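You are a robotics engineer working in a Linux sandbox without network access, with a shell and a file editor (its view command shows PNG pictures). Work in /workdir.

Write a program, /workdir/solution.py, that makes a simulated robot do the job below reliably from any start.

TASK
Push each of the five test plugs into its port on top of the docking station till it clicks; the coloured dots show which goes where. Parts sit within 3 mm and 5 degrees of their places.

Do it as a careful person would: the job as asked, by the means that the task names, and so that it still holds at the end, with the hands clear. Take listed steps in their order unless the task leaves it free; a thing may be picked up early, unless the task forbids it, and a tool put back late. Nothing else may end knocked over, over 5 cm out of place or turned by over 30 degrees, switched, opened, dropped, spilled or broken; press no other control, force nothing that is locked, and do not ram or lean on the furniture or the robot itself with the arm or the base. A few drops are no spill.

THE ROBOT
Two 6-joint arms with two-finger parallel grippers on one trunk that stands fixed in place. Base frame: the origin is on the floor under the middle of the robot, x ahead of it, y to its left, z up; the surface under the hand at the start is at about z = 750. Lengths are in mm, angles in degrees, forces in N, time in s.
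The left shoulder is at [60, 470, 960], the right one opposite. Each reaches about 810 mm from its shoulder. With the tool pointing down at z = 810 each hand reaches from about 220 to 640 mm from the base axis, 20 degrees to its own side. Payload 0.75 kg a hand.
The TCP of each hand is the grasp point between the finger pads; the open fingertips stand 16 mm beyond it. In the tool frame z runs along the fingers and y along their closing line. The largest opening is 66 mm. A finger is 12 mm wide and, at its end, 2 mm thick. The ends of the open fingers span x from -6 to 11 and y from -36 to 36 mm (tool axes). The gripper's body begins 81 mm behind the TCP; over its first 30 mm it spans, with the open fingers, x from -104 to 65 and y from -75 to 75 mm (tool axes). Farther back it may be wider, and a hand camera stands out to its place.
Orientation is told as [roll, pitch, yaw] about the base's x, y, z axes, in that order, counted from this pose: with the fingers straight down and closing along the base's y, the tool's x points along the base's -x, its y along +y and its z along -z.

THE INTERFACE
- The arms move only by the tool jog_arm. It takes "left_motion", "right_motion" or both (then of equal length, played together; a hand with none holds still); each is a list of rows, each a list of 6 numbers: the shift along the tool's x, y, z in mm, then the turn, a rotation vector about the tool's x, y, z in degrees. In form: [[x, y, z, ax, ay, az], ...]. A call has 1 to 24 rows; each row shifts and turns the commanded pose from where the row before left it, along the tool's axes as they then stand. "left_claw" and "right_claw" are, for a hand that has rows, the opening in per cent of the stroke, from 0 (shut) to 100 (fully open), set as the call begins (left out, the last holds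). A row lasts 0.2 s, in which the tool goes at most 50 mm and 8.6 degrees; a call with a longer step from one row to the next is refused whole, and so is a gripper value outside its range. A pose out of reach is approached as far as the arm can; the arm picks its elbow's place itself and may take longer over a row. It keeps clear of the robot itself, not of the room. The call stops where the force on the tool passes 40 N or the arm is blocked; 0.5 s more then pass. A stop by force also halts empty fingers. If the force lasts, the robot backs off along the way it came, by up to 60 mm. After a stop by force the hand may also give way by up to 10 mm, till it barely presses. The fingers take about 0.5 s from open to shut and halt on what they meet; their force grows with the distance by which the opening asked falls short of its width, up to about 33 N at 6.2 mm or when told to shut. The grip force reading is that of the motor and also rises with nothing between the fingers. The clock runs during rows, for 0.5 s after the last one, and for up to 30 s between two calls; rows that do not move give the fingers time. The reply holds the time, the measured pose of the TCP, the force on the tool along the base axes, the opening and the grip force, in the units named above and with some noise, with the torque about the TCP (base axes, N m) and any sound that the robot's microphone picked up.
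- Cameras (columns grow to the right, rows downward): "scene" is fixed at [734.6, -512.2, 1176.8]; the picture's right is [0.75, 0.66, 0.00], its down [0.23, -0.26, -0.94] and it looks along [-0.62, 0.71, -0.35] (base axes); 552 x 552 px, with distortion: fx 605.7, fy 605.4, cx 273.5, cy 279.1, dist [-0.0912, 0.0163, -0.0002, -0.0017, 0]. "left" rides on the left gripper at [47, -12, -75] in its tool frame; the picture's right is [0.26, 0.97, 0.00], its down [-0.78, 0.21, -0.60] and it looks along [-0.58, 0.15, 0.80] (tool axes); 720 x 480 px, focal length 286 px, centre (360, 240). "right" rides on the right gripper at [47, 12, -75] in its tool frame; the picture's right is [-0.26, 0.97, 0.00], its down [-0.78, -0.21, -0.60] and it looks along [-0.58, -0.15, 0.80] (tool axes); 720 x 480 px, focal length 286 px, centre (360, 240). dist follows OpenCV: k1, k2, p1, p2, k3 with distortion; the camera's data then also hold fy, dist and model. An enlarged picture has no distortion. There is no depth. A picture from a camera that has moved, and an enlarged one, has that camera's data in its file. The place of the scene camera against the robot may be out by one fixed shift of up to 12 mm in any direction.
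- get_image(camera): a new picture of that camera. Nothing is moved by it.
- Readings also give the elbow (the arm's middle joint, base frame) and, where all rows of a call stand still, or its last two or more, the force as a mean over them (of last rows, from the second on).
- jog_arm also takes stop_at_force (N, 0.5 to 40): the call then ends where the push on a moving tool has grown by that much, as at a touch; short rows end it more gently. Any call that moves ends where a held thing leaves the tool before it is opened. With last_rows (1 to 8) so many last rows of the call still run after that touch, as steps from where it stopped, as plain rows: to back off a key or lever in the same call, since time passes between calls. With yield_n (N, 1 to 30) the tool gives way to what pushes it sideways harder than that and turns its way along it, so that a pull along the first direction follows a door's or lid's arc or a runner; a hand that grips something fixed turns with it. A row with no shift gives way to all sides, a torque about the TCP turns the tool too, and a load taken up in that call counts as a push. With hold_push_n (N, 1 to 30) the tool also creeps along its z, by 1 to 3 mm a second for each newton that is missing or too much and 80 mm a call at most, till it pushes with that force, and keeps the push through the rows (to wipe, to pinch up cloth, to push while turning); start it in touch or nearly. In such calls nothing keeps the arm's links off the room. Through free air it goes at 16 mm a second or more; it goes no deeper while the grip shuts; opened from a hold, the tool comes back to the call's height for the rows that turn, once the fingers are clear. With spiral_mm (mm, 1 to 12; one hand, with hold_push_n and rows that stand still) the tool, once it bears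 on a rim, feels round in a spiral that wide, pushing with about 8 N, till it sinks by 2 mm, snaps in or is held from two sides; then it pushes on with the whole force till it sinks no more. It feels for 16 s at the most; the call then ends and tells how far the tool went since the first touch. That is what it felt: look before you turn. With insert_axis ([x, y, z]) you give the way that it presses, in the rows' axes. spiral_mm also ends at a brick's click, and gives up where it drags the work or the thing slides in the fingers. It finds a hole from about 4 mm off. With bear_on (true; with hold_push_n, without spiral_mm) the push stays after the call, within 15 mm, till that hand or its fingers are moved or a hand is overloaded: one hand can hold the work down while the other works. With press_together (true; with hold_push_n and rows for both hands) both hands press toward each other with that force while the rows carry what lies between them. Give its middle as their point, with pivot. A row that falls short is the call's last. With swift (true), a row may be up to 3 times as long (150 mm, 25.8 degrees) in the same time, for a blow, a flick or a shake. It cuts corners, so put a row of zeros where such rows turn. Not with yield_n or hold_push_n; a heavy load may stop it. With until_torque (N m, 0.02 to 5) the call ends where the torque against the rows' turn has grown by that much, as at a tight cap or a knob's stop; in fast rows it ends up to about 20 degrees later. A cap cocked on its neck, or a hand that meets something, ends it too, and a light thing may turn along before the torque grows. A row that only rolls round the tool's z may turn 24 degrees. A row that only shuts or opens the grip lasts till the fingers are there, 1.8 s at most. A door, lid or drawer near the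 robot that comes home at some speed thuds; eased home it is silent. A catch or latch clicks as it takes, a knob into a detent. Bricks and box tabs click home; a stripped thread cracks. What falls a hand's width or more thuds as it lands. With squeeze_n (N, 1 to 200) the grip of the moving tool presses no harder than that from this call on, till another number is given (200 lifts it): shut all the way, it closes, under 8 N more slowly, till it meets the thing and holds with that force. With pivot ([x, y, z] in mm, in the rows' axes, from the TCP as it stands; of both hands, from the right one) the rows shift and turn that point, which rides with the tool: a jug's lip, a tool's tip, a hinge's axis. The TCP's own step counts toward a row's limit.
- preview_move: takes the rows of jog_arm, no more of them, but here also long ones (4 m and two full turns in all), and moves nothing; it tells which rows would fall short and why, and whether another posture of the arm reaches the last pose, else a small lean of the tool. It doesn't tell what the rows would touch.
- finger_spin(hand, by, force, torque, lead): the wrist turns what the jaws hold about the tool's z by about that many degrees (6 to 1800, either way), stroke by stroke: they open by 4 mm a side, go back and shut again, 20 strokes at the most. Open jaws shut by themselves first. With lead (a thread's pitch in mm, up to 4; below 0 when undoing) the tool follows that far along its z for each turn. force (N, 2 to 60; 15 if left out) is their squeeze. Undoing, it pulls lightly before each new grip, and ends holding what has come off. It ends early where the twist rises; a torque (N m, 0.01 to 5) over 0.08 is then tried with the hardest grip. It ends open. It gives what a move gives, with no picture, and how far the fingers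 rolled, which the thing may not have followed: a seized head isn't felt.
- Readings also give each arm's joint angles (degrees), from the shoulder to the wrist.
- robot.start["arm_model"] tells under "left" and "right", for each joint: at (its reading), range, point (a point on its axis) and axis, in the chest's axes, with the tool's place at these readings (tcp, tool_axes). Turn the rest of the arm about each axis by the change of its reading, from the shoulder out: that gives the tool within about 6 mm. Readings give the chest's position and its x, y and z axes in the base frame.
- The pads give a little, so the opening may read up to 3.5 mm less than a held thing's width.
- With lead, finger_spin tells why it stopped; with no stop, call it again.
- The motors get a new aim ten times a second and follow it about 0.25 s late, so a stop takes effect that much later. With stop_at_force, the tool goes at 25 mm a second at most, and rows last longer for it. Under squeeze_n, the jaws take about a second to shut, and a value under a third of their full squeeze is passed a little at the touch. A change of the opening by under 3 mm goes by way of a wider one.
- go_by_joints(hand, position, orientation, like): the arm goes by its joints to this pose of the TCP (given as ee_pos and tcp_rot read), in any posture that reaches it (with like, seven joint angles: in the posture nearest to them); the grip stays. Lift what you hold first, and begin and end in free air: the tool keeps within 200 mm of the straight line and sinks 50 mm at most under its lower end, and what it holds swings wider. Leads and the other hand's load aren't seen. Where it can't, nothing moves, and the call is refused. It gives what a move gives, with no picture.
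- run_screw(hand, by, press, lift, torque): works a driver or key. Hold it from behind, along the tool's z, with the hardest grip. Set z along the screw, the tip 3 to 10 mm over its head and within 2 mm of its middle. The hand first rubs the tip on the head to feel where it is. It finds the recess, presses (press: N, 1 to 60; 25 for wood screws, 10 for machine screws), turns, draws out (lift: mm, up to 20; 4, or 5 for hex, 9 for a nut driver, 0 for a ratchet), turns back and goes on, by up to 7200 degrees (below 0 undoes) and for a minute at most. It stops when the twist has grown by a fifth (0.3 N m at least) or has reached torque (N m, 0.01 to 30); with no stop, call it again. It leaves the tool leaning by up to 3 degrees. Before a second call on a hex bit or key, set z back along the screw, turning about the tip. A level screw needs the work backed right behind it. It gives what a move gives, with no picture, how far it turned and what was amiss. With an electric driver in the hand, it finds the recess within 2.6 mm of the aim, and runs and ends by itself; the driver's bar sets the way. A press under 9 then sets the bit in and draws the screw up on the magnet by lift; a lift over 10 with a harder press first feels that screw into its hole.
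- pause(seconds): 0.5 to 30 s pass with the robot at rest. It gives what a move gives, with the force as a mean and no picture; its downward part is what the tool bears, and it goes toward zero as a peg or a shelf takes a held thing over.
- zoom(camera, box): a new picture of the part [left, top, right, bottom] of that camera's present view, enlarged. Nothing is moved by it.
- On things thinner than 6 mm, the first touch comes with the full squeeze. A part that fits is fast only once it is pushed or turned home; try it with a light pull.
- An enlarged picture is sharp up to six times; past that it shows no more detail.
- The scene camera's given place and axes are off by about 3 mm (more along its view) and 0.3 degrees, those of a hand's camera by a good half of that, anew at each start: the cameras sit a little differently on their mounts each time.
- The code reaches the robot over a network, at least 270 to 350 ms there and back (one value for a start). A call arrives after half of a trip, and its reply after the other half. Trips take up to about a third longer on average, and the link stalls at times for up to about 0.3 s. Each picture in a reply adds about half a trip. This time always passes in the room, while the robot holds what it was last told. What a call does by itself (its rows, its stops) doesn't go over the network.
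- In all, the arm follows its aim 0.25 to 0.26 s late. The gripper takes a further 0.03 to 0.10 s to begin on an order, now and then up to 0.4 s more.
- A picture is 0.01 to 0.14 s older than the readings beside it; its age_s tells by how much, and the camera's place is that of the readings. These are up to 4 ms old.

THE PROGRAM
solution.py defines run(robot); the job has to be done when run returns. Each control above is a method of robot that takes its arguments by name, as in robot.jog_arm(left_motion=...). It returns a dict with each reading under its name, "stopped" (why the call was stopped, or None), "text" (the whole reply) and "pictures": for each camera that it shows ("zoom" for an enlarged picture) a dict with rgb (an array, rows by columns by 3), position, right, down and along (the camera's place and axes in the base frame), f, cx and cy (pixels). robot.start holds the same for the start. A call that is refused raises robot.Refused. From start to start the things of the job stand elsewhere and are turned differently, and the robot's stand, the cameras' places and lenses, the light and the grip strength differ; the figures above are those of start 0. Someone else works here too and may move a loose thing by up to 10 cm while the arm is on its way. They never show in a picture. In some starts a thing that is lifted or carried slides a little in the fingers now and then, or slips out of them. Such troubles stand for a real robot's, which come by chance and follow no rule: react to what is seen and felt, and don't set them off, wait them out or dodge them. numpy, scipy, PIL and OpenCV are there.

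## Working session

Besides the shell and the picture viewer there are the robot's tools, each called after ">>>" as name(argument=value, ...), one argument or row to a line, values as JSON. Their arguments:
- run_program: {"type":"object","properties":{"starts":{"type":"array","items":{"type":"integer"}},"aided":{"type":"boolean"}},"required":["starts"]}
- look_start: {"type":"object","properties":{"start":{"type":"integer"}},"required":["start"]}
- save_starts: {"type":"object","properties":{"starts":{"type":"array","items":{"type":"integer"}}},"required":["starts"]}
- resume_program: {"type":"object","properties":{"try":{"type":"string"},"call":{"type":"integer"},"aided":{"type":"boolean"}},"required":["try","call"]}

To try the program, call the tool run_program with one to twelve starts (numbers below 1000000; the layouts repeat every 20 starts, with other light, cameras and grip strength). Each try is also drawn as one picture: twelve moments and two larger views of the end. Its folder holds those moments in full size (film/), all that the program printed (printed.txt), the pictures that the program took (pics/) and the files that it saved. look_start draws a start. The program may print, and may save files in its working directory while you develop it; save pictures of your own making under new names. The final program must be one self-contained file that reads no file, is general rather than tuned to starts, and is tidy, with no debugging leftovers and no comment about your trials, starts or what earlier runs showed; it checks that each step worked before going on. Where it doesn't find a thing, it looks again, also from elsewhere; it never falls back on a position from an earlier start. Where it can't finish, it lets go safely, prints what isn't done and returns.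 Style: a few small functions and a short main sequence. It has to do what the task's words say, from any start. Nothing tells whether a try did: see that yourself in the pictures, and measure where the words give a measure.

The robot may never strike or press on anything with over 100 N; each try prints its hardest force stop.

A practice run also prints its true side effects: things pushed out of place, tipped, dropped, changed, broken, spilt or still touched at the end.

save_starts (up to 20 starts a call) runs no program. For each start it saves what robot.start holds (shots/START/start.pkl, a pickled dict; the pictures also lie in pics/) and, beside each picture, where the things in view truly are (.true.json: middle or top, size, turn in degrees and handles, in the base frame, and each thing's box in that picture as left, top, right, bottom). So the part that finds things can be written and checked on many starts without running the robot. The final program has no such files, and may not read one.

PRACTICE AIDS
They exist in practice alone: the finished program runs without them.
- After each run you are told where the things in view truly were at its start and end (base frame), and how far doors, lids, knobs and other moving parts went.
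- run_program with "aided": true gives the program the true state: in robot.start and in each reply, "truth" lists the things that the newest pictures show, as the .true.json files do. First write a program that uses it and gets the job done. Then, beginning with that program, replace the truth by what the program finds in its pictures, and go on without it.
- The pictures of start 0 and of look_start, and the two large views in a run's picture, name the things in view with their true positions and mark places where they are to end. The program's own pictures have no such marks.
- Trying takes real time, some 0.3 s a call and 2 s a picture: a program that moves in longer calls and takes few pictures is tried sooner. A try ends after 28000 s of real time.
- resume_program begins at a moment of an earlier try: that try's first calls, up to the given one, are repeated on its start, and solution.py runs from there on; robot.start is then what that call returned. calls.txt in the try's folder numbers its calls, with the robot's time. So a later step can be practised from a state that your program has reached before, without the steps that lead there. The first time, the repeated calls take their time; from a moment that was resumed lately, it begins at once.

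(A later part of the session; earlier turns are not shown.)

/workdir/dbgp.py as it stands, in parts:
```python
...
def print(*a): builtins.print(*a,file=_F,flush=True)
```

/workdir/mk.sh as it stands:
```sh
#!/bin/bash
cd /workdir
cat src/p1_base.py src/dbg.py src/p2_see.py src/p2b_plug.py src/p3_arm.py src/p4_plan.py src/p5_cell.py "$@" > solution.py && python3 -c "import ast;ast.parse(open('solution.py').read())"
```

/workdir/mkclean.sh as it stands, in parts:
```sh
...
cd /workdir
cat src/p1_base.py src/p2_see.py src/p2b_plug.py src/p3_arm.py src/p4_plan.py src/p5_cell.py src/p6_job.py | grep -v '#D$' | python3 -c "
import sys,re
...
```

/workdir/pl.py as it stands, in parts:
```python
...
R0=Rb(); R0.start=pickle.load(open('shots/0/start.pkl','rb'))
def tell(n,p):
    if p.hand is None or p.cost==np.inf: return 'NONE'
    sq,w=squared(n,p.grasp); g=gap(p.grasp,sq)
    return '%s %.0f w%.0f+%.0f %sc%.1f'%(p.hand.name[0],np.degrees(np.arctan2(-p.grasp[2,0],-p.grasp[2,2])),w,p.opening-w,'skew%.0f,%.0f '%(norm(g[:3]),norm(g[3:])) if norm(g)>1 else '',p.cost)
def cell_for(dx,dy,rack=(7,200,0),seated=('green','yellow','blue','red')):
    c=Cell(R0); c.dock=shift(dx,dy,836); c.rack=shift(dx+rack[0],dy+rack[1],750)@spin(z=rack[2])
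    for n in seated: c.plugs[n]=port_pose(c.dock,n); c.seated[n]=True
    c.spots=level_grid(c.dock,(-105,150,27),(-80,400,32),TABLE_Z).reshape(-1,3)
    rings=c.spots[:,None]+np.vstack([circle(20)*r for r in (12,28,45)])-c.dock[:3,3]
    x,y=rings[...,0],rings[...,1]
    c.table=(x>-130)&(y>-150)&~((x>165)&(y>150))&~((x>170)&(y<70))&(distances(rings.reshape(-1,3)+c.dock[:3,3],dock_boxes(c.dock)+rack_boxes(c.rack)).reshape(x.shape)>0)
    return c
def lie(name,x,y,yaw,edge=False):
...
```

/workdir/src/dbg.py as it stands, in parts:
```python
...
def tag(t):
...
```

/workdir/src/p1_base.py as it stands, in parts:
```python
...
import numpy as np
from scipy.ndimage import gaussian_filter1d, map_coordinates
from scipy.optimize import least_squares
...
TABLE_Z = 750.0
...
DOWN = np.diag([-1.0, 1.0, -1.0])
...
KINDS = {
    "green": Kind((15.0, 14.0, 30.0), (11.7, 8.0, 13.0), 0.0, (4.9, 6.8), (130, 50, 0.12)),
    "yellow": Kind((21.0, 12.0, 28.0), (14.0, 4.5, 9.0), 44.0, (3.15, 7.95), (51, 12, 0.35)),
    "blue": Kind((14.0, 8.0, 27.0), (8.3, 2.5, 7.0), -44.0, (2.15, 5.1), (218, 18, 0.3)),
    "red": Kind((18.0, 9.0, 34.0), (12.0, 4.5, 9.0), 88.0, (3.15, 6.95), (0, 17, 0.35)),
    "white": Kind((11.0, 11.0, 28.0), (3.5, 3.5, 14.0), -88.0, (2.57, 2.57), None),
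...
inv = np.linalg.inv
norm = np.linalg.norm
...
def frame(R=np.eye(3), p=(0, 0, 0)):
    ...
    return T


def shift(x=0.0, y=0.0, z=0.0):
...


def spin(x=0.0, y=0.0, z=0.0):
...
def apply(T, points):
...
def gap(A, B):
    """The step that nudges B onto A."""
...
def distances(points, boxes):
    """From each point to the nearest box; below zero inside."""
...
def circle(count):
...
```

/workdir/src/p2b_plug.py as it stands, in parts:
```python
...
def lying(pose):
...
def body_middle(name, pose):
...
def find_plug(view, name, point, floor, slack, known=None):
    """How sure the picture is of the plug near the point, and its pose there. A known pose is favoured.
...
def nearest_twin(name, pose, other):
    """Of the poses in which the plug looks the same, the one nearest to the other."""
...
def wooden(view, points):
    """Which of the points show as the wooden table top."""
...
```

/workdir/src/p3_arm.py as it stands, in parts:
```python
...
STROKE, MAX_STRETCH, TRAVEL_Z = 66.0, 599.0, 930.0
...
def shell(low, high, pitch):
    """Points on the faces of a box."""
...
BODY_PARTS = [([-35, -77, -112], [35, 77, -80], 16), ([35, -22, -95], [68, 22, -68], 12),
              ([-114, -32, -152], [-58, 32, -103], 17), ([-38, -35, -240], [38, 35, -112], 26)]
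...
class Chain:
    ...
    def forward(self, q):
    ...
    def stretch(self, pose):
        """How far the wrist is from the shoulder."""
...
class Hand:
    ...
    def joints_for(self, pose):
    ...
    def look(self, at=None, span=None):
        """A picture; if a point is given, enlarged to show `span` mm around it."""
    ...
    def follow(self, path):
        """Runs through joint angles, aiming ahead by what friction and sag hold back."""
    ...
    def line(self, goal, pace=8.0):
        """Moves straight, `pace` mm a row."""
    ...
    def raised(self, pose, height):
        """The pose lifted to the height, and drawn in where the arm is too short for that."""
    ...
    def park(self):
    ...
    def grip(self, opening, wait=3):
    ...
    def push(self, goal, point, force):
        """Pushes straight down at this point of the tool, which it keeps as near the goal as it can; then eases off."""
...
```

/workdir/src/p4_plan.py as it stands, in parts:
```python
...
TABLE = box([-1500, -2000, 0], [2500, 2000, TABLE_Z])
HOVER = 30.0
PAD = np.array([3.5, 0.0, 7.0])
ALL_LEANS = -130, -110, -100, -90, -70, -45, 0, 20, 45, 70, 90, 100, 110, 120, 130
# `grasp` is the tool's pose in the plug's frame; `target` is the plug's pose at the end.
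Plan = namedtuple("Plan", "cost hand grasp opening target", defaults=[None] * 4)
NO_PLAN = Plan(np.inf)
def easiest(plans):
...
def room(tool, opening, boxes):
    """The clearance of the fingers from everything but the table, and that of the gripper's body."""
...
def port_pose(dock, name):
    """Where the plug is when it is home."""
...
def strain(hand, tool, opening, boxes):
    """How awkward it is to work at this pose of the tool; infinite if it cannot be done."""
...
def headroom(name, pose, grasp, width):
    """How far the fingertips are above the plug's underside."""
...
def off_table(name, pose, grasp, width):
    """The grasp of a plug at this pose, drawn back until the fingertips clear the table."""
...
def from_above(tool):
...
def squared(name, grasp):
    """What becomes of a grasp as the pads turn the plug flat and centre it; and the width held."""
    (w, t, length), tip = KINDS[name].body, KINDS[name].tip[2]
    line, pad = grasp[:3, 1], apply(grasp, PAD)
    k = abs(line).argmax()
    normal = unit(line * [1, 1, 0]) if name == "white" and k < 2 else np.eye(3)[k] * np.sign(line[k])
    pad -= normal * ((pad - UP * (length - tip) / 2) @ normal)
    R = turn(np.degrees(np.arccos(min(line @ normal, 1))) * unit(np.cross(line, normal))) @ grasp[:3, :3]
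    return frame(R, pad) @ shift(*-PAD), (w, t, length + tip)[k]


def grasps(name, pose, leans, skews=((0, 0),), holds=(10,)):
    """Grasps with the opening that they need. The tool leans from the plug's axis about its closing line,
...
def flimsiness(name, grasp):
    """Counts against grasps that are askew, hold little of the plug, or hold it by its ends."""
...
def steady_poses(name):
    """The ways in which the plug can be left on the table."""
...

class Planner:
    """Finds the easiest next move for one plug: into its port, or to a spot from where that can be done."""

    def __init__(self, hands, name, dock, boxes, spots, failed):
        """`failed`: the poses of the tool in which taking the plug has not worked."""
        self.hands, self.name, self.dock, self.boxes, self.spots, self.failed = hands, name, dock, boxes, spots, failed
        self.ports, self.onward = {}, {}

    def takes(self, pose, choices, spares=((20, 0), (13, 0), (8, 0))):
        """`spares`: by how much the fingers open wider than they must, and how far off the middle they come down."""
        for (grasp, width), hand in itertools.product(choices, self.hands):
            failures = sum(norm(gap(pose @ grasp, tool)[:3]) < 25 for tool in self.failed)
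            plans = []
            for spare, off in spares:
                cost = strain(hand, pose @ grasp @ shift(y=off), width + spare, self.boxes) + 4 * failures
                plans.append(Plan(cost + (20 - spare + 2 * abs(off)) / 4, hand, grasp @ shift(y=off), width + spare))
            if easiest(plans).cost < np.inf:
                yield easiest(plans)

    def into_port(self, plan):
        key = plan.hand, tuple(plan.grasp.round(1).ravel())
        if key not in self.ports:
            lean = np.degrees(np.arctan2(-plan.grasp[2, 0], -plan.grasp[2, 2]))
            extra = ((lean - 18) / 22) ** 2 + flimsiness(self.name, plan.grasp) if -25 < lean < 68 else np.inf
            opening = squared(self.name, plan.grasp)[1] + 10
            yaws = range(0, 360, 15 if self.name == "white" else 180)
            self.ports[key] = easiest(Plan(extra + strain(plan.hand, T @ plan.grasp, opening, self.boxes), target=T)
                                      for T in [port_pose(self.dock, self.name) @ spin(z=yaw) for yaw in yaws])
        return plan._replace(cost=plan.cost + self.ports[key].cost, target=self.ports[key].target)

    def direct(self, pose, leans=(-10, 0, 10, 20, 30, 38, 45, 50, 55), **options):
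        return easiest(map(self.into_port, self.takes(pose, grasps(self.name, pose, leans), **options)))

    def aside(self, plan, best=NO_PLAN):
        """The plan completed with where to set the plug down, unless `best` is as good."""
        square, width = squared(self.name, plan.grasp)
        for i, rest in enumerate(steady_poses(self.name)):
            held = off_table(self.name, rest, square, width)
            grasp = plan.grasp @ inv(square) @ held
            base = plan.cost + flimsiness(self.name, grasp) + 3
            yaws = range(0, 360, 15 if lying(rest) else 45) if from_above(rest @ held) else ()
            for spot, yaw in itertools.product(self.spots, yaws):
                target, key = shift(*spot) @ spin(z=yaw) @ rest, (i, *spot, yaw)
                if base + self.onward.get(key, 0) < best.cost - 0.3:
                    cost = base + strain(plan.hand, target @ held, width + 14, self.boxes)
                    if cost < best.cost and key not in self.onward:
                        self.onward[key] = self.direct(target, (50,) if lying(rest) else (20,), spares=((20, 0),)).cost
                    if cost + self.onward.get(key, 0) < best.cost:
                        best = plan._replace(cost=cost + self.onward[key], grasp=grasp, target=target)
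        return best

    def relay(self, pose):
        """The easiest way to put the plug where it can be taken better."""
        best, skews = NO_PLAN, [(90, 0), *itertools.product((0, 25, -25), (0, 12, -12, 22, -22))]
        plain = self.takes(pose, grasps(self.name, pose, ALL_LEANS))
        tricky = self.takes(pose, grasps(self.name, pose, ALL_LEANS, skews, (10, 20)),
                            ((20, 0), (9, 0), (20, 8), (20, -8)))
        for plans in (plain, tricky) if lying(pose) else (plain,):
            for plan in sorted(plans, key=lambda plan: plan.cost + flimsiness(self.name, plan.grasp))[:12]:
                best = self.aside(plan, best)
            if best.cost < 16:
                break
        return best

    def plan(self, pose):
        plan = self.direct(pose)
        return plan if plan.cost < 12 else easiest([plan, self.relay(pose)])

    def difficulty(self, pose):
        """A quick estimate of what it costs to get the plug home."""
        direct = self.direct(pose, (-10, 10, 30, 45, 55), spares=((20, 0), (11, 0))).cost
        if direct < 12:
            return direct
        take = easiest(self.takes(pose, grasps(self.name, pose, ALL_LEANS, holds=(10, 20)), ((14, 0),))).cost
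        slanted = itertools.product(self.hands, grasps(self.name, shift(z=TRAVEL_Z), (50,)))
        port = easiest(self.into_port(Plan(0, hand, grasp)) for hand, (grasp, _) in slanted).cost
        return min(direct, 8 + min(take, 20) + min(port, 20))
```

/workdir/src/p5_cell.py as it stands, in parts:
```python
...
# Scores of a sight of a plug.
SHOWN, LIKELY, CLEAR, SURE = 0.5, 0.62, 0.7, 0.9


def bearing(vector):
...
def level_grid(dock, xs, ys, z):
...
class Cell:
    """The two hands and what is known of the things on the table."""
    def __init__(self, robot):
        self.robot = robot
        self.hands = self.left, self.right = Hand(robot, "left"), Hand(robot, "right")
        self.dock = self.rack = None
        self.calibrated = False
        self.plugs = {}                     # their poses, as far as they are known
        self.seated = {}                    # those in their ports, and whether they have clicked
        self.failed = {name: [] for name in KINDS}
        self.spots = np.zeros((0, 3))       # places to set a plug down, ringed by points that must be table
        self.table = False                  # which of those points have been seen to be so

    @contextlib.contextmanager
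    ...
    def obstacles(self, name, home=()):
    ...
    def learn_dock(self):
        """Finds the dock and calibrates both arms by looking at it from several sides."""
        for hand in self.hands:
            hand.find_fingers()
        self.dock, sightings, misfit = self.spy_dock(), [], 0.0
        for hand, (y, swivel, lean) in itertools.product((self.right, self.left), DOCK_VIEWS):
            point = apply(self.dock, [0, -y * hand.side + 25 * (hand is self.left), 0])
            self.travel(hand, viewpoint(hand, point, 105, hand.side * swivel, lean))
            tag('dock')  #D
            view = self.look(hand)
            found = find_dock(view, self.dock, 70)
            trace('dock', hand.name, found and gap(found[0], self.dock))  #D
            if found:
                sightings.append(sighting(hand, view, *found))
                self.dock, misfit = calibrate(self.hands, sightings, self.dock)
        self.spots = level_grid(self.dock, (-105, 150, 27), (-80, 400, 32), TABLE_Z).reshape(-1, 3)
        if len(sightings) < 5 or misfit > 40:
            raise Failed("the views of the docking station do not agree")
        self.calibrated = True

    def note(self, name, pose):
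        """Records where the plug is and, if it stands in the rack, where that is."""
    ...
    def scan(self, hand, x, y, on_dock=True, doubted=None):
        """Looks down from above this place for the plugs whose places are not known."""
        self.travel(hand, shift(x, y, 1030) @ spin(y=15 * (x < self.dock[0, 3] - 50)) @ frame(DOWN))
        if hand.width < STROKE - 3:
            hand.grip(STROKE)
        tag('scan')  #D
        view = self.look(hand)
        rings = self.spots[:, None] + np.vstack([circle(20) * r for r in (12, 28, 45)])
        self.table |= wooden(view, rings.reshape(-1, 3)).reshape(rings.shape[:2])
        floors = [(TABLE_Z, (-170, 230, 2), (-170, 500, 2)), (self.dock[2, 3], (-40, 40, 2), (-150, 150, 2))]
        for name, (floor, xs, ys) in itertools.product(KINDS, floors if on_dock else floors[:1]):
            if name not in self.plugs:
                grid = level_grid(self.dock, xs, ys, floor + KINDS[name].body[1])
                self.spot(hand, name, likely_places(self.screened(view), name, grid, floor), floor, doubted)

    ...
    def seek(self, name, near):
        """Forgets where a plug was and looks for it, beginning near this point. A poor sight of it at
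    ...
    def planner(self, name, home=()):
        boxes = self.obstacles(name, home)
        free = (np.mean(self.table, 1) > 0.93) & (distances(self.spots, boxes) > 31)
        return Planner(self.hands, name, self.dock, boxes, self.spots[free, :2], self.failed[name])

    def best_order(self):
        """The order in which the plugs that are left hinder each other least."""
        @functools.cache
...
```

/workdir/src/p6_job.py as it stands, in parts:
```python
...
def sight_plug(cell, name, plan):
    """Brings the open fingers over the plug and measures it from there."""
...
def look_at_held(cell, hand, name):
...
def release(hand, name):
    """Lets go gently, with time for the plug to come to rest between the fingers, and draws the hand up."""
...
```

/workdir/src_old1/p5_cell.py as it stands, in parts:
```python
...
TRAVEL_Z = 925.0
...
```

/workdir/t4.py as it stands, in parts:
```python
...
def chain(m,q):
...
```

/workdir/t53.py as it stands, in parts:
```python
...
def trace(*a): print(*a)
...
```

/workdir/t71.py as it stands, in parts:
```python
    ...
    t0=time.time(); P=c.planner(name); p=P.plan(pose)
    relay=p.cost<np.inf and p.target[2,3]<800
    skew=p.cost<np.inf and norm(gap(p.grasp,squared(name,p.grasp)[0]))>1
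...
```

```bash
cd /workdir && cat ed.py | head -20; python3 - <<'EOF'
import re
def sub(f,a,b):
    s=open(f).read(); assert s.count(a)==1,(f,a,s.count(a)); open(f,'w').write(s.replace(a,b))
P='src/p4_plan.py'; C='src/p5_cell.py'; J='src/p6_job.py'
sub('src/p1_base.py','from scipy.ndimage import gaussian_filter1d, map_coordinates','from scipy.ndimage import binary_closing, distance_transform_edt, gaussian_filter1d, map_coordinates')
sub(P,"# `grasp` is the tool's pose in the plug's frame; `target` is the plug's pose at the end.\n",
      "# `grasp` is the tool's pose in the plug's frame; `target` is the plug's pose at the end, or None if it is only turned.\n")
sub(P,"    k = abs(line).argmax()\n","    k = abs(line * [1, 1, 0.6]).argmax()\n")
s=open(P).read(); i=s.index('class Planner:')
s=s[:i]+'''class Planner:
    """Finds the easiest next move for one plug: into its port, to a spot from where that can be done, or round
    where it lies."""

    def __init__(self, hands, name, dock, boxes, spots, failed):
        """`spots`: x, y and how much bare table is around. `failed`: the tool's poses in which a grasp went wrong."""
        self.hands, self.name, self.dock, self.boxes, self.spots, self.failed = hands, name, dock, boxes, spots, failed
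        self.ports, self.onward = {}, {}

    def takes(self, pose, choices, spares=((20, 0), (13, 0), (8, 0)), hands=None):
        """`spares`: by how much the fingers open wider than they must, and how far off the middle they come down."""
        for (grasp, width), hand in itertools.product(choices, hands or self.hands):
            failures = sum(norm(gap(pose @ grasp, tool)[:3]) < 25 for tool in self.failed)
            plans = []
            for spare, off in spares:
                cost = strain(hand, pose @ grasp @ shift(y=off), width + spare, self.boxes) + 4 * failures
                plans.append(Plan(cost + (20 - spare + 2 * abs(off)) / 4, hand, grasp @ shift(y=off), width + spare))
            if easiest(plans).cost < np.inf:
                yield easiest(plans)

    def into_port(self, plan):
        key = plan.hand, tuple(plan.grasp.round(1).ravel())
        if key not in self.ports:
            lean = np.degrees(np.arctan2(-plan.grasp[2, 0], -plan.grasp[2, 2]))
            extra = ((lean - 18) / 22) ** 2 + flimsiness(self.name, plan.grasp) if -25 < lean < 68 else np.inf
            opening = squared(self.name, plan.grasp)[1] + 10
            yaws = range(0, 360, 15 if self.name == "white" else 180)
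            self.ports[key] = easiest(Plan(extra + strain(plan.hand, T @ plan.grasp, opening, self.boxes), target=T)
                                      for T in [port_pose(self.dock, self.name) @ spin(z=yaw) for yaw in yaws])
        return plan._replace(cost=plan.cost + self.ports[key].cost, target=self.ports[key].target)

    @functools.cached_property
    def reach(self):
        """What it costs each hand to put the plug into its port, once it has taken it from lying on the table."""
        slanted = [grasp for grasp, _ in grasps(self.name, shift(z=TRAVEL_Z), (50,))]
        return {hand: min(self.into_port(Plan(0, hand, grasp)).cost for grasp in slanted) for hand in self.hands}

    def direct(self, pose, leans=(-10, 0, 10, 20, 30, 38, 45, 50, 55), **options):
        return easiest(map(self.into_port, self.takes(pose, grasps(self.name, pose, leans), **options)))

    def outlook(self, pose):
        """What it will cost to get the plug home from this pose; if need be, by way of one more stop."""
        if not lying(pose):
            return self.direct(pose, (20,), spares=((20, 0),)).cost
        options = dict(spares=((20, 0),), hands=[hand for hand in self.hands if self.reach[hand] < np.inf])
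        cost = self.direct(pose, (50, 55), **options).cost
        if cost == np.inf:
            plans = self.takes(pose, grasps(self.name, pose, (90, -90)), **options)
            cost = DETOUR + min((plan.cost + self.reach[plan.hand] for plan in plans), default=np.inf)
        return cost

    def aside(self, plan, best=NO_PLAN):
        """The plan completed with where to set the plug down, unless `best` is as good."""
        square, width = squared(self.name, plan.grasp)
        for i, rest in enumerate(steady_poses(self.name)):
            held = off_table(self.name, rest, square, width)
            grasp = plan.grasp @ inv(square) @ held
            base = plan.cost + flimsiness(self.name, grasp) + 3
            yaws = range(0, 360, 15 if lying(rest) else 45) if from_above(rest @ held) else ()
            for (x, y, around), yaw in itertools.product(self.spots, yaws):
                key, cost = (i, x, y, yaw), base + max(110 - around, 0) / 20
                if cost + self.onward.get(key, 0) < best.cost - 0.3:
                    target = shift(x, y) @ spin(z=yaw) @ rest
                    cost += strain(plan.hand, target @ held, width + 14, self.boxes)
                    if cost < best.cost and key not in self.onward:
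                        self.onward[key] = self.outlook(target)
                    if cost + self.onward.get(key, 0) < best.cost:
                        best = plan._replace(cost=cost + self.onward[key], grasp=grasp, target=target)
        return best

    def relay(self, pose):
        """The easiest way to put the plug where it can be taken better."""
        best, skews = NO_PLAN, [(90, 0), (20, 0), (-20, 0), *((0, about) for about in (0, 12, -12, 22, -22))]
        plain = self.takes(pose, grasps(self.name, pose, ALL_LEANS))
        tricky = self.takes(pose, grasps(self.name, pose, ALL_LEANS, skews, (10, 20)), TIGHT_SPARES)
        for plans in (plain, tricky) if lying(pose) else (plain,):
            for plan in sorted(plans, key=lambda plan: plan.cost + flimsiness(self.name, plan.grasp))[:12]:
                best = self.aside(plan, best)
            if best.cost < 18:
                break
        return best

    def move(self, pose):
        plan = self.direct(pose)
        return plan if plan.cost < 12 else easiest([plan, self.relay(pose)])

    def swivel(self, pose):
        """The easiest way to turn a lying plug, by closing the fingers on it askew, so that it can be taken."""
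        skews = [(sign * across, 0) for across in (25, 35, 45, 55) for sign in (1, -1)]
        plans = self.takes(pose, grasps(self.name, pose, ALL_LEANS, skews, (KINDS[self.name].body[2] / 2,)))
        turns = []
        for plan in sorted(plans, key=lambda plan: plan.cost + flimsiness(self.name, plan.grasp) / 2)[:3]:
            after = pose @ plan.grasp @ inv(squared(self.name, plan.grasp)[0])
            turns.append(plan._replace(cost=5 + plan.cost / 3 + self.move(after).cost))
        return easiest(turns)

    def plan(self, pose):
        plan = self.move(pose)
        return easiest([plan, self.swivel(pose)]) if plan.cost > 22 and lying(pose) else plan

    def difficulty(self, pose):
        """A quick estimate of what it costs to get the plug home."""
        direct = self.direct(pose, (-10, 10, 30, 45, 55), spares=((20, 0), (11, 0))).cost
        if direct < 12:
            return direct
        take = easiest(self.takes(pose, grasps(self.name, pose, ALL_LEANS, holds=(10, 20)), ((14, 0),))).cost
        return min(direct, 8 + min(take, 20) + min(*self.reach.values(), 20))
'''
s=s.replace("ALL_LEANS = -130, -110, -100, -90, -70, -45, 0, 20, 45, 70, 90, 100, 110, 120, 130\n","ALL_LEANS = -130, -120, -110, -100, -90, -70, -58, -45, 0, 20, 48, 58, 70, 90, 100, 110, 120, 130\nTIGHT_SPARES = (20, 0), (9, 0), (20, 8), (20, -8)\nDETOUR = 25\n")
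open(P,'w').write(s)

sub(C,'''        self.spots = np.zeros((0, 3))       # places to set a plug down, ringed by points that must be table
        self.table = False                  # which of those points have been seen to be so
''','''        self.ground = None                  # a grid of points at the table's height
        self.table = False                  # which of them have been seen to be bare table
''')
sub(C,"        self.spots = level_grid(self.dock, (-105, 150, 27), (-80, 400, 32), TABLE_Z).reshape(-1, 3)\n",
      "        self.ground = level_grid(self.dock, (-200, 260, GROUND_PITCH), (-180, 500, GROUND_PITCH), TABLE_Z)\n")
sub(C,'''        rings = self.spots[:, None] + np.vstack([circle(20) * r for r in (12, 28, 45)])
        self.table |= wooden(view, rings.reshape(-1, 3)).reshape(rings.shape[:2])
''','''        self.table |= wooden(view, self.ground.reshape(-1, 3)).reshape(self.ground.shape[:2])
''')
sub(C,'''        boxes = self.obstacles(name, home)
        free = (np.mean(self.table, 1) > 0.93) & (distances(self.spots, boxes) > 31)
        return Planner(self.hands, name, self.dock, boxes, self.spots[free, :2], self.failed[name])
''','''        boxes = self.obstacles(name, home)
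        away = distances(self.ground.reshape(-1, 3), boxes).reshape(self.table.shape)
        around = GROUND_PITCH * distance_transform_edt(binary_closing(self.table | (away < 10), np.ones((5, 5))))
        spots = np.dstack([self.ground[..., :2], around])[::4, ::4][((around > 45) & (away > 31))[::4, ::4]]
        return Planner(self.hands, name, self.dock, boxes, spots[np.argsort(-spots[:, 2])], self.failed[name])
''')
sub(C,"SHOWN, LIKELY, CLEAR, SURE = 0.5, 0.62, 0.7, 0.9\n","SHOWN, LIKELY, CLEAR, SURE = 0.5, 0.62, 0.7, 0.9\nGROUND_PITCH = 5\n")
EOF
sed -n 1,56p src/p6_job.py; sed -n 318,345p src/p6_job.py
```

```text
def sub(p, *pairs):
    s=open(p).read()
    for a,b in pairs:
        assert s.count(a)==1,(p,a,s.count(a))
        s=s.replace(a,b)
    open(p,'w').write(s)
def cut(p, start, end, new):
    s=open(p).read(); a=s.index(start); b=s.index(end,a) if end else len(s)
    open(p,'w').write(s[:a]+new+s[b:])


# ---------------------------------------------------------------- taking a plug

def sight_plug(cell, name, plan):
    """Brings the open fingers over the plug and measures it from there."""
    hand, known = plan.hand, cell.plugs[name]
    hand.grip(plan.opening, 1)
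    cell.travel(hand, shift(z=HOVER) @ known @ plan.grasp)
    middle = body_middle(name, known)
    floor = TABLE_Z if middle[2] < cell.dock[2, 3] else cell.dock[2, 3]
    tag('near ' + name)  #D
    score, pose = find_plug(cell.look(hand, middle, 80), name, middle, floor, 15, known)
    tell(name)  #D
    if score < CLEAR:
        cell.seek(name, middle)
        raise Failed("it did not show where it had been")
    cell.note(name, nearest_twin(name, pose, known))
    change = gap(cell.plugs[name], known)
    trace('   change', change)  #D
    if norm(change[:3]) > 10 or norm(change[3:]) > 12:
        raise Failed("it lies otherwise than it seemed")
    return cell.plugs[name]


def take(cell, name, plan):
    """Picks the plug up."""
    hand, width = plan.hand, squared(name, plan.grasp)[1]
    cell.failed[name].append(cell.plugs[name] @ plan.grasp)
    pose = sight_plug(cell, name, plan)
    hand.settle(shift(z=22) @ pose @ plan.grasp, PAD, 2)
    hand.line(shift(z=7) @ pose @ plan.grasp, pace=5)
    tag('between ' + name)  #D
    share, closer = refit_plug([cell.look(hand, body_middle(name, pose), 70)], name, pose, (0.3, 0.3, 4, 3, 3, 1.5))
    pose = closer if share > SHOWN else pose
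    touching = headroom(name, pose, plan.grasp, width) < 2.5
    hand.settle(shift(z=6 * touching) @ pose @ plan.grasp, PAD, 2, 2 + touching)
    if touching:
        hand.push(shift(z=-1) @ pose @ plan.grasp, PAD, 2)
    grasp = inv(pose) @ hand.pose
    trace('   grasp off', inv(plan.grasp)[:3, :3] @ gap(grasp, plan.grasp)[3:], 'headroom', headroom(name, pose, grasp, width))  #D
    hand.grip(width + 5)
    hand.grip(0, 4)
    if abs(hand.width + 1.5 - width) > 2.7:
        hand.grip(plan.opening)
        hand.line(shift(z=HOVER) @ hand.pose, pace=5)
        raise Failed("the fingers did not close on it squarely")
    hand.held, hand.source = inv(squared(name, grasp)[0]), pose @ grasp
    hand.line(shift(z=HOVER) @ hand.pose, pace=5)
    tag('held ' + name)  #D
    look_at_held(cell, hand, name)
    cell.failed[name].pop()


def empty(hand, name):
    return hand.width < KINDS[name].body[1] - 4
        if plan.cost < np.inf:
            return plan
    return NO_PLAN


def plug_in(cell, name):
    """Gets one plug into its port, by way of the table if it has to be taken anew. Once the tries are used up,
    it is only set down, so that the hands end empty."""
    stuck = False
    for used_up in [False] * TRIES + [True] * 4:
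        with cell.attempt(f"The {name} plug"):
            plan = next_move(cell, name, stuck or used_up)
            if plan.hand is None or (plan.hand.held is None and used_up):
                return
            trace('PLAN', name, plan.hand.name, plan.cost, 'open', plan.opening, 'lean', np.degrees(np.arctan2(-plan.grasp[2, 0], -plan.grasp[2, 2])), plan.target[:3, 3], 'stretch', plan.hand.chain.stretch(plan.target @ plan.grasp))  #D
            if plan.hand.held is None:
                take(cell, name, plan)
            if plan.target[2, 3] < cell.dock[2, 3] - 10:
                set_down(cell, name, plan)
            elif Insertion(cell, name, plan).run():
                return
            stuck = plan.hand.held is not None
    for hand in cell.hands:
        if hand.held is not None:
            release(hand, name)


def work_round(cell):
```

```bash
cd /workdir && python3 - <<'EOF'
from ed import sub
J='src/p6_job.py'
sub(J,('''    if norm(change[:3]) > 10 or norm(change[3:]) > 12:
''','''    fingers, body = room(cell.plugs[name] @ plan.grasp, plan.opening, cell.obstacles(name))
    if norm(change[:3]) > 10 or norm(change[3:]) > 12 or fingers < -1.5 or body < 1:
'''),
('''def take(cell, name, plan):
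    """Picks the plug up."""
    hand, width = plan.hand, squared(name, plan.grasp)[1]
    cell.failed[name].append(cell.plugs[name] @ plan.grasp)
    pose = sight_plug(cell, name, plan)
''','''def close_on(cell, name, plan):
    """Brings the fingers down round the plug and shuts them."""
    hand, width = plan.hand, squared(name, plan.grasp)[1]
    cell.failed[name].append(cell.plugs[name] @ plan.grasp)
    pose = sight_plug(cell, name, plan)
'''),
('''    grasp = inv(pose) @ hand.pose
    trace('   grasp off', inv(plan.grasp)[:3, :3] @ gap(grasp, plan.grasp)[3:], 'headroom', headroom(name, pose, grasp, width))  #D
    hand.grip(width + 5)
    hand.grip(0, 4)
''','''    hand.grip(width + 5)
    if touching and abs(hand.pose[2, 1]) > 0.1:
        hand.push(shift(z=-1) @ pose @ plan.grasp, PAD, 2)
    grasp = inv(pose) @ hand.pose
    trace('   grasp off', inv(plan.grasp)[:3, :3] @ gap(grasp, plan.grasp)[3:], 'headroom', headroom(name, pose, grasp, width))  #D
    hand.grip(0, 4)
'''),
('''    hand.held, hand.source = inv(squared(name, grasp)[0]), pose @ grasp
    hand.line(shift(z=HOVER) @ hand.pose, pace=5)
    tag('held ' + name)  #D
    look_at_held(cell, hand, name)
    cell.failed[name].pop()
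''','''    hand.held, hand.source = inv(squared(name, grasp)[0]), pose @ grasp
    cell.failed[name].pop()


def take(cell, name, plan):
    """Picks the plug up."""
    close_on(cell, name, plan)
    plan.hand.line(shift(z=HOVER) @ plan.hand.pose, pace=5)
    tag('held ' + name)  #D
    look_at_held(cell, plan.hand, name)


def turn_round(cell, name, plan):
    """Turns a lying plug between the closing fingers, lets go and sees how it lies then."""
    hand = plan.hand
    close_on(cell, name, plan)
    turned = hand.pose @ hand.held
    release(hand, name)
    hand.grip(STROKE / 2 + hand.width / 2)
    middle = body_middle(name, turned)
    tag('near ' + name)  #D
    score, pose = find_plug(cell.look(hand, middle, 90), name, middle, TABLE_Z, 20, turned)
    if score < CLEAR:
        cell.seek(name, middle)
    else:
        cell.note(name, nearest_twin(name, pose, turned))
'''),
('''            trace('PLAN', name, plan.hand.name, plan.cost, 'open', plan.opening, 'lean', np.degrees(np.arctan2(-plan.grasp[2, 0], -plan.grasp[2, 2])), plan.target[:3, 3], 'stretch', plan.hand.chain.stretch(plan.target @ plan.grasp))  #D
''','''            _t = cell.plugs.get(name) if plan.target is None else plan.target  #D
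            trace('PLAN', name, plan.hand.name, plan.cost, 'open', plan.opening, 'lean', np.degrees(np.arctan2(-plan.grasp[2, 0], -plan.grasp[2, 2])), _t[:3, 3] * [1, 1, plan.target is not None], 'skew', norm(gap(plan.grasp, squared(name, plan.grasp)[0])[:3]), 'stretch', plan.hand.chain.stretch(_t @ plan.grasp))  #D
            if plan.target is None:
                turn_round(cell, name, plan)
                continue
'''))
sub('pl.py',('''    c.spots=level_grid(c.dock,(-105,150,27),(-80,400,32),TABLE_Z).reshape(-1,3)
    rings=c.spots[:,None]+np.vstack([circle(20)*r for r in (12,28,45)])-c.dock[:3,3]
''','''    c.ground=level_grid(c.dock,(-200,260,5),(-180,500,5),TABLE_Z)
    rings=c.ground-c.dock[:3,3]
'''))
EOF
sed -i 's/def tell(n,p):/def tell(n,p):\n    if p.hand is not None and p.target is None and p.cost<np.inf: return "TURN "+tell(n,p._replace(target=0))/' pl.py
sed -i 's/relay=p.cost<np.inf and p.target\[2,3\]<800/relay=p.cost<np.inf and p.target is not None and p.target[2,3]<800/' t71.py
cat > t72.py <<'EOF'
exec(open('pl.py').read())
import ast
L=[l for l in ['[460,-95,105,52,7,-10,205,2]','[460,-95,102,67,11,-10,205,2]','[360,-145,121,236,160,48,183,2]']+open('none0.txt').readlines() if l.startswith('[')]
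for l in L[int(sys.argv[1])::2]:
    dx,dy,x,y,yaw,*rack=ast.literal_eval(l[:l.index(']')+1])
    c=cell_for(dx,dy,rack); pose=lie('white',dx+x,dy+y,yaw); out=[]; t0=time.time()
    for step in range(5):
        c.plugs['white']=pose
        P=c.planner('white'); p=P.plan(pose); out.append(tell('white',p))
        if p.cost==np.inf: break
        if p.target is None: pose=pose@p.grasp@inv(squared('white',p.grasp)[0]); continue
        if p.target[2,3]>800: break
        pose=p.target; out[-1]+=' '+str((p.target-c.dock)[:2,3])
    print(l[:l.index(']')+1],len(P.spots),' -> '.join(out),'%.0fs'%(time.time()-t0),flush=True)
EOF
export OMP_NUM_THREADS=1; (timeout 500 python3 t72.py 0 > o1.txt 2>&1 & timeout 500 python3 t72.py 1 > o2.txt 2>&1; wait); cat o1.txt o2.txt
```

```text
[460,-95,105,52,7,-10,205,2] 161 r 110 w11+23 skew0,4 c50.8 [-85. -95.] -> r 90 w11+22 skew0,1 c12.8 [-80. -93.] -> r 50 w11+20 c4.3 39s
[360,-145,121,236,160,48,183,2] 170 l 70 w11+20 c11.2 [-16. 306.] -> r 50 w11+20 c6.5 37s
[460, -95, 121, 74, 221, 20, 198, -3] 163 r -58 w11+22 skew0,6 c33.5 [-76. -86.] -> r 50 w11+20 c4.3 6s
[410, -95, 61, 128, 0, 17, 214, 2] 158 l -90 w11+23 skew0,3 c22.6 [-78. 287.] -> r 50 w11+20 c11.7 65s
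[360, -95, 120, 152, 171, 39, 208, -8] 162 l -110 w42+20 c22.5 [ 13. 340.] -> l 55 w11+20 c12.1 126s
[460, -95, 187, 8, 312, 0, 179, 1] 173 r -132 w42+20 skew0,8 c39.4 [-74. -16.] -> r 55 w11+20 c11.7 14s
[460, -95, 119, 278, 58, -13, 204, 0] 164 TURN l -120 w11+39 skew55,6 c33.4 -> TURN l 110 w11+32 skew35,1 c22.4 -> l 110 w11+22 skew0,2 c17.3 [-54. 144.] -> r 55 w11+20 c4.6 104s
[460, -95, 170, 73, 272, 41, 180, -7] 165 NONE 1s
[460, -95, 63, 106, 183, 5, 183, 1] 168 NONE 1s
[410, -95, -76, 364, 310, -10, 222, 10] 163 l 58 w11+20 c17.9 [-13. 160.] -> r 55 w11+20 c12.2 81s
[460,-95,102,67,11,-10,205,2] 161 NONE 1s
[410, -95, -35, 163, 132, 23, 226, 5] 161 l 70 w11+22 skew0,1 c17.4 [-76. -26.] -> r 55 w11+20 c5.2 69s
[410, -95, 108, 319, 212, 22, 230, 7] 162 l -58 w11+20 c15.7 [-76. -26.] -> r 55 w11+20 c5.2 62s
[460, -95, 69, 156, 343, 33, 225, -5] 161 TURN l -120 w11+39 skew55,6 c20.5 -> l -120 w11+22 skew0,1 c15.0 [-34. 164.] -> r 50 w11+20 c5.2 70s
[460, -145, 158, 163, 273, 22, 186, -4] 165 NONE 1s
[360, -95, 46, 119, 319, 36, 211, -6] 161 l 110 w42+20 c22.2 [-80. 287.] -> r 55 w11+20 c8.3 60s
[410, -95, 2, 322, 169, 4, 226, -5] 161 l -58 w11+20 c18.1 [-76. -26.] -> r 55 w11+20 c5.2 71s
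[460, -45, 86, 6, 64, -2, 198, -2] 165 NONE 1s
[460, -95, 164, 95, 116, 13, 198, -8] 160 NONE 1s
```

```bash
cd /workdir && cat > t73.py <<'EOF'
exec(open('pl.py').read())
for dx,dy,x,y,*rack in [(460,-95,102,67,-10,205,2),(460,-95,63,106,5,183,1),(460,-45,86,6,-2,198,-2),(460,-95,164,95,13,198,-8),(460,-145,158,163,22,186,-4)]:
  for seated in (('green','yellow','blue','red'),()):
    c=cell_for(dx,dy,rack,seated); boxes=c.obstacles('white'); out=[]
    for hand in c.hands:
        for roll in (0,12,-12,22,-22,35,-35):
            best=[]
            for az in range(0,360,5):
                for t in range(-50,51,5):
                    tool=shift(dx+x,dy+y,0)@spin(z=az)@spin(x=roll)@spin(y=-t)@frame(DOWN)@shift(-4,0,-13)
                    if hand.chain.stretch(shift(z=755)@tool)>600: continue
                    tool=shift(z=750.8-apply(tool,[[a,b,16] for a in(-1,10.5) for b in (-8.5,8.5)])[:,2].min())@tool
                    s=strain(hand,tool,31,boxes)
                    if s<np.inf: best.append((round(s),az,t))
            if best: out.append('%s roll%d n%d best%s az%s'%(hand.name[0],roll,len(best),tuple(map(int,min(best))),sorted({b[1] for b in best})))
    print((dx,dy,x,y),len(seated),*out,sep='\n    ',flush=True)
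EOF
python3 t73.py
```

```text
(460, -95, 102, 67)
    4
    r roll22 n2 best(14, 50, 35) az[40, 50]
    r roll35 n6 best(11, 35, 30) az[0, 10, 20, 35, 40, 45]
(460, -95, 102, 67)
    0
    r roll22 n3 best(13, 50, 35) az[40, 45, 50]
    r roll35 n6 best(11, 35, 30) az[0, 10, 20, 35, 40, 45]
(460, -95, 63, 106)
    4
    l roll0 n23 best(4, 90, -40) az[90, 95, 100, 270, 275, 280]
    l roll12 n12 best(4, 105, -35) az[105, 110, 115, 255, 260, 265]
    l roll-12 n15 best(5, 75, -35) az[75, 80, 85, 280, 285, 290, 295, 300]
    l roll22 n31 best(3, 245, 30) az[125, 130, 185, 190, 195, 200, 205, 210, 215, 220, 225, 230, 235, 240, 245, 250, 255]
    l roll-22 n8 best(5, 305, 30) az[60, 65, 300, 305, 310, 315]
    l roll35 n44 best(4, 180, 0) az[180, 185, 190, 195, 200, 205, 210, 215, 220, 225, 230, 235, 240, 245]
    l roll-35 n14 best(7, 355, 5) az[0, 10, 15, 20, 330, 335, 340, 345, 350, 355]
(460, -95, 63, 106)
    0
    l roll0 n23 best(4, 90, -40) az[90, 95, 100, 270, 275, 280]
    l roll12 n15 best(4, 105, -35) az[105, 110, 115, 120, 255, 260, 265]
    l roll-12 n15 best(4, 290, 35) az[75, 80, 85, 280, 285, 290, 295, 300]
    l roll22 n37 best(3, 245, 30) az[125, 130, 165, 170, 175, 180, 185, 190, 195, 200, 205, 210, 215, 220, 225, 230, 235, 240, 245, 250, 255]
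    l roll-22 n9 best(5, 305, 30) az[60, 65, 300, 305, 310, 315, 340]
    l roll35 n45 best(4, 180, 0) az[180, 185, 190, 195, 200, 205, 210, 215, 220, 225, 230, 235, 240, 245]
    l roll-35 n17 best(7, 345, 15) az[0, 10, 15, 20, 330, 335, 340, 345, 350, 355]
(460, -45, 86, 6)
    4
    r roll35 n2 best(14, 50, 35) az[50, 55]
(460, -45, 86, 6)
    0
    r roll12 n1 best(22, 55, 25) az[55]
    r roll-12 n3 best(20, 180, -15) az[180, 185, 190]
    r roll-22 n1 best(7, 175, -5) az[175]
    r roll35 n2 best(14, 50, 35) az[50, 55]
    r roll-35 n3 best(9, 155, 15) az[155, 160, 170]
(460, -95, 164, 95)
    4
(460, -95, 164, 95)
    0
(460, -145, 158, 163)
    4
(460, -145, 158, 163)
    0
```

```bash
cd /workdir && cat > t74.py <<'EOF'
exec(open('pl.py').read())
dx,dy,x,y,*rack=(460,-95,102,67,-10,205,2)
c=cell_for(dx,dy,rack,()); boxes=c.obstacles('white'); hand=c.right
print(hand.chain.wrist,hand.chain.upper,hand.chain.fore,hand.chain.shoulder,hand.chain.limits.tolist())
for az,t in [(80,35),(85,40),(90,35),(90,40),(90,45),(95,45),(260,-45),(270,-40),(270,-45),(275,-45),(40,25),(40,22),(30,22),(220,-25),(0,30),(20,25),(180,-30)]:
    tool=shift(dx+x,dy+y,0)@spin(z=az)@spin(y=-t)@frame(DOWN)@shift(-4,0,-13)
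    tool=shift(z=750.8-apply(tool,[[a,b,16] for a in(-1,10.5) for b in (-8.5,8.5)])[:,2].min())@tool
    print(az,t,'stretch %.0f'%hand.chain.stretch(tool),hand.joints_for(tool),np.array(room(tool,31,boxes)),[round(distances(apply(tool,shell(*p)),boxes+[TABLE]).min()) for p in BODY_PARTS],np.array(room(hand.raised(tool, tool[2, 3] + 70),31,boxes)),strain(hand,tool,31,boxes))
EOF
python3 t74.py
```

```text
[  -0.   -0. -200.] 305.83768570926645 299.9547465882536 [  60. -470.  960.] [[-175.0, 175.0], [-104.0, 70.0], [2.0, 178.0], [-175.0, 175.0], [-105.0, 126.0], [-175.0, 175.0]]
80 35 stretch 582 [ 34.  65.  44.  33.  50. -63.] [28. -4.] [-4, 37, 74, 35] [45. 49.] inf
85 40 stretch 581 [ 32.  66.  44.  41.  51. -74.] [28.  1.] [1, 28, 73, 43] [46. 43.] inf
90 35 stretch 598 [ 33.  72.  30.  33.  62. -69.] [31. 10.] [10, 37, 75, 52] [51. 50.] inf
90 40 stretch 591 [ 32.  70.  37.  41.  57. -76.] [30. 10.] [10, 28, 74, 52] [50. 44.] inf
90 45 stretch 584 [ 30.  68.  42.  48.  54. -84.] [29. 10.] [10, 20, 73, 52] [48. 37.] inf
95 45 stretch 596 [ 30.  73.  32.  47.  62. -84.] [31. 15.] [15, 20, 75, 60] [53. 40.] inf
260 -45 stretch 560 [31. 62. 56. 53. 42. 97.] [21. -9.] [-9, 58, 5, 29] [37. 25.] inf
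270 -40 stretch 588 [ 31.  69.  39.  42.  56. 102.] [28. 10.] [10, 65, 19, 52] [48. 38.] inf
270 -45 stretch 582 [30. 68. 44. 49. 54. 94.] [26.  5.] [10, 65, 5, 52] [47. 30.] inf
275 -45 stretch 594 [29. 73. 34. 48. 61. 95.] [29.  5.] [15, 68, 5, 61] [52. 34.] inf
40 25 stretch 583 [42. 64. 43. -1. 48.  2.] [18. -9.] [-9, -7, 89, 19] [43. 37.] inf
40 22 stretch 593 [42. 68. 35. -1. 56.  2.] [22. -5.] [-5, -4, 92, 24] [45. 41.] inf
30 22 stretch 595 [43. 68. 33. -6. 57. 15.] [23. -8.] [-5, -8, 97, 23] [47. 41.] inf
220 -25 stretch 576 [  42.   62.   48.   -1.   45. -178.] [ 13. -13.] [-10, 66, -13, 15] [38. 45.] inf
0 30 stretch 596 [ 48.  70.  32. -26.  59.  57.] [ 27. -13.] [5, -13, 98, 12] [48. 29.] inf
20 25 stretch 590 [ 44.  67.  38. -13.  53.  30.] [ 22. -14.] [-3, -14, 98, 19] [46. 37.] inf
180 -30 stretch 591 [  48.   69.   36.  -26.   57. -121.] [20. -5.] [-1, 66, -5, 7] [42. 49.] inf
```

```bash
cd /workdir && cat > src/e_limit.py <<'EOF'

def run(robot):
    cell = Cell(robot)
    for hand in cell.hands:
        hand.park()
        q = hand.q.copy()
        base = np.array([q[0] + (25 if hand.side > 0 else -25) * np.sign(hand.chain.forward(q + [1, 0, 0, 0, 0, 0])[1, 3] - hand.chain.forward(q)[1, 3]) * hand.side * hand.side, 50, 30, 0, 20, 0])
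        base[0] = 0
        print(hand.name, hand.chain.forward(base)[:3, 3], hand.chain.forward(np.r_[0, 70, 25, 0, 20, 0])[:3, 3])
        hand.follow(list(np.linspace(hand.q, base, 20)))
        for q1 in 60, 64, 66, 67, 68, 69, 70:
            goal = np.r_[0, q1, 26, 0, 20, 0]
            try:
                hand.follow(list(np.linspace(hand.q, goal, 5)))
            except Failed as e:
                print(e)
            print(q1, hand.q, hand.aim, hand.pose[:3, 3])
        hand.follow(list(np.linspace(hand.q, base, 10)))
EOF
./mk.sh src/p6_job.py src/e_limit.py; python3 - <<'EOF'
exec(open('/workdir/pl.py').read())
c=cell_for(360,-145)
for h in c.hands: print([h.chain.forward(np.array(q,float))[:3,3] for q in ([0,50,30,0,20,0],[0,70,26,0,20,0])], h.chain.stretch(h.chain.forward(np.array([0,70,26,0,20,0.]))))
EOF
```

```text
[array([ 820.,  470., 1125.]), array([840., 470., 888.])] 600.7833987860303
[array([ 820., -470., 1125.]), array([ 840., -470.,  888.])] 600.7631206300118
```

```bash
cd /workdir && cat > src/e_limit.py <<'EOF'

def run(robot):
    cell = Cell(robot)
    for hand in cell.hands:
        hand.park()
    for hand in cell.hands:
        home = hand.q.copy()
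        base = np.array([47, 50, 30, 0, 25, 0.0])
        hand.follow(list(np.linspace(hand.q, base, 25)))
        for q1 in 60, 64, 66, 67, 68, 69, 70:
            goal = np.r_[47, q1, 28, 0, 22, 0]
            try:
                hand.follow(list(np.linspace(hand.q, goal, 5)))
            except Failed as e:
                print(e)
            print(q1, hand.q, hand.aim, hand.pose[:3, 3])
        hand.follow(list(np.linspace(hand.q, base, 10)))
        print(hand.q)
        hand.follow(list(np.linspace(hand.q, home, 25)))
EOF
./mk.sh src/p6_job.py src/e_limit.py
```

```text
(no output)
```

>>> run_program(
  starts=[16],
  aided=true,
)

```text
start 16: the program ran to its end; ended at 69 s after 26 calls; force stops 0; side effects: none; picture: runs/030_start16/film.png
truly, at the start (base frame, mm): red usb test plug middle [490.0, 112.0, 784.0], turned 2.0 degrees; yellow video test plug middle [557.0, 41.0, 768.0], turned -72.0 degrees; green network test plug middle [564.0, 210.0, 771.0], turned 161.0 degrees; blue charging test plug middle [410.0, 109.0, 783.0], turned 2.0 degrees; white audio test plug middle [565.0, -43.0, 755.0], turned 97.0 degrees; docking station middle [460.0, -95.0, 797.0], turned -90.0 degrees; test plug rack middle [450.0, 110.0, 761.0], turned 2.0 degrees; kitchen scale tare button middle [684.0, -190.0, 769.0], slid to -0.0 (shut 0.0, open 2.0)
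truly, at the end (base frame, mm): red usb test plug middle [490.0, 112.0, 784.0], turned 2.0 degrees; yellow video test plug middle [557.0, 41.0, 768.0], turned -72.0 degrees; green network test plug middle [564.0, 210.0, 771.0], turned 161.0 degrees; blue charging test plug middle [410.0, 109.0, 783.0], turned 2.0 degrees; white audio test plug middle [565.0, -43.0, 755.0], turned 97.0 degrees; docking station middle [460.0, -95.0, 797.0], turned -90.0 degrees; test plug rack middle [450.0, 110.0, 761.0], turned 2.0 degrees
truly, parts that move: kitchen scale tare button slides from 0 (shut) to 2 (open) mm: -0 at the start, -0 to -0 on the way, -0 at the end; fume fan switch slides from 0 (shut) to 12 (open) mm: 0 at the start, 0 to 0 on the way, 0 at the end; fume fan rotor turns from 0 (shut) to 360 (open) degrees: -0 at the start, -0 to -0 on the way, -0 at the end; cables drawer slides from 0 (shut) to 380 (open) mm: 0 at the start, 0 to 0 on the way, 0 at the end
60 [47.08 60.85 26.13 -0.35 22.76  0.58] [46.92 60.85 25.8  -0.22 22.6   0.71] [ 590.59 -100.01 1002.3 ]
64 [46.97 64.73 26.91  0.31 22.2  -0.34] [46.84 64.7  27.24  0.44 22.04 -0.47] [ 591.49 -100.11  944.7 ]
66 [46.91 66.07 27.54 -0.31 22.24  0.25] [46.87 66.02 27.87 -0.44 22.08  0.38] [591.49 -97.71 921.2 ]
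67 [47.03 66.83 28.29 -0.11 21.73  0.03] [47.16 66.77 28.62  0.02 21.57 -0.1 ] [589.29 -98.01 906.2 ]
68 [47.03 68.38 27.03  0.95 22.83 -0.9 ] [47.13 68.32 26.7   1.08 22.99 -1.03] [587.69 -98.41 892.2 ]
69 [47.02 68.94 28.57 -0.04 21.74  0.05] [47.11 68.87 28.9  -0.17 21.58  0.18] [587.09 -95.71 875.3 ]
70 [47.03 69.8  27.56 -0.49 22.18  0.23] [47.09 69.72 27.23 -0.62 22.34  0.1 ] [587.69 -95.61 870.6 ]
[46.99 49.18 32.22  0.59 23.74 -0.3 ]
60 [46.91 60.71 26.73  0.78 22.21 -0.81] [46.75 60.71 26.4   0.91 22.05 -0.94] [ 591.31   99.19 1001.1 ]
64 [47.16 64.9  26.33 -0.92 22.92  0.77] [47.16 64.86 26.66 -1.05 22.76  0.9 ] [590.81 100.39 945.2 ]
66 [47.14 65.4  28.65 -0.14 21.49  0.43] [46.98 65.35 28.98 -0.01 21.33  0.3 ] [588.81  99.39 923.4 ]
67 [46.96 67.25 27.79  0.39 22.21 -0.44] [46.84 67.19 27.46  0.52 22.37 -0.57] [589.51  97.49 903.3 ]
68 [46.95 67.79 28.76  0.47 21.59 -0.42] [47.11 67.72 29.09  0.34 21.43 -0.29] [588.31  96.29 889.8 ]
69 [46.99 69.8  26.03 -0.04 23.22 -0.17] [47.15 69.72 25.7  -0.17 23.38 -0.04] [589.01  96.69 880.3 ]
70 [47.1  69.94 27.88 -0.13 21.82  0.6 ] [47.16 69.87 28.21  0.   21.66  0.73] [586.51  96.09 867.3 ]
[46.95 49.14 31.89  0.95 24.32 -1.44]
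```

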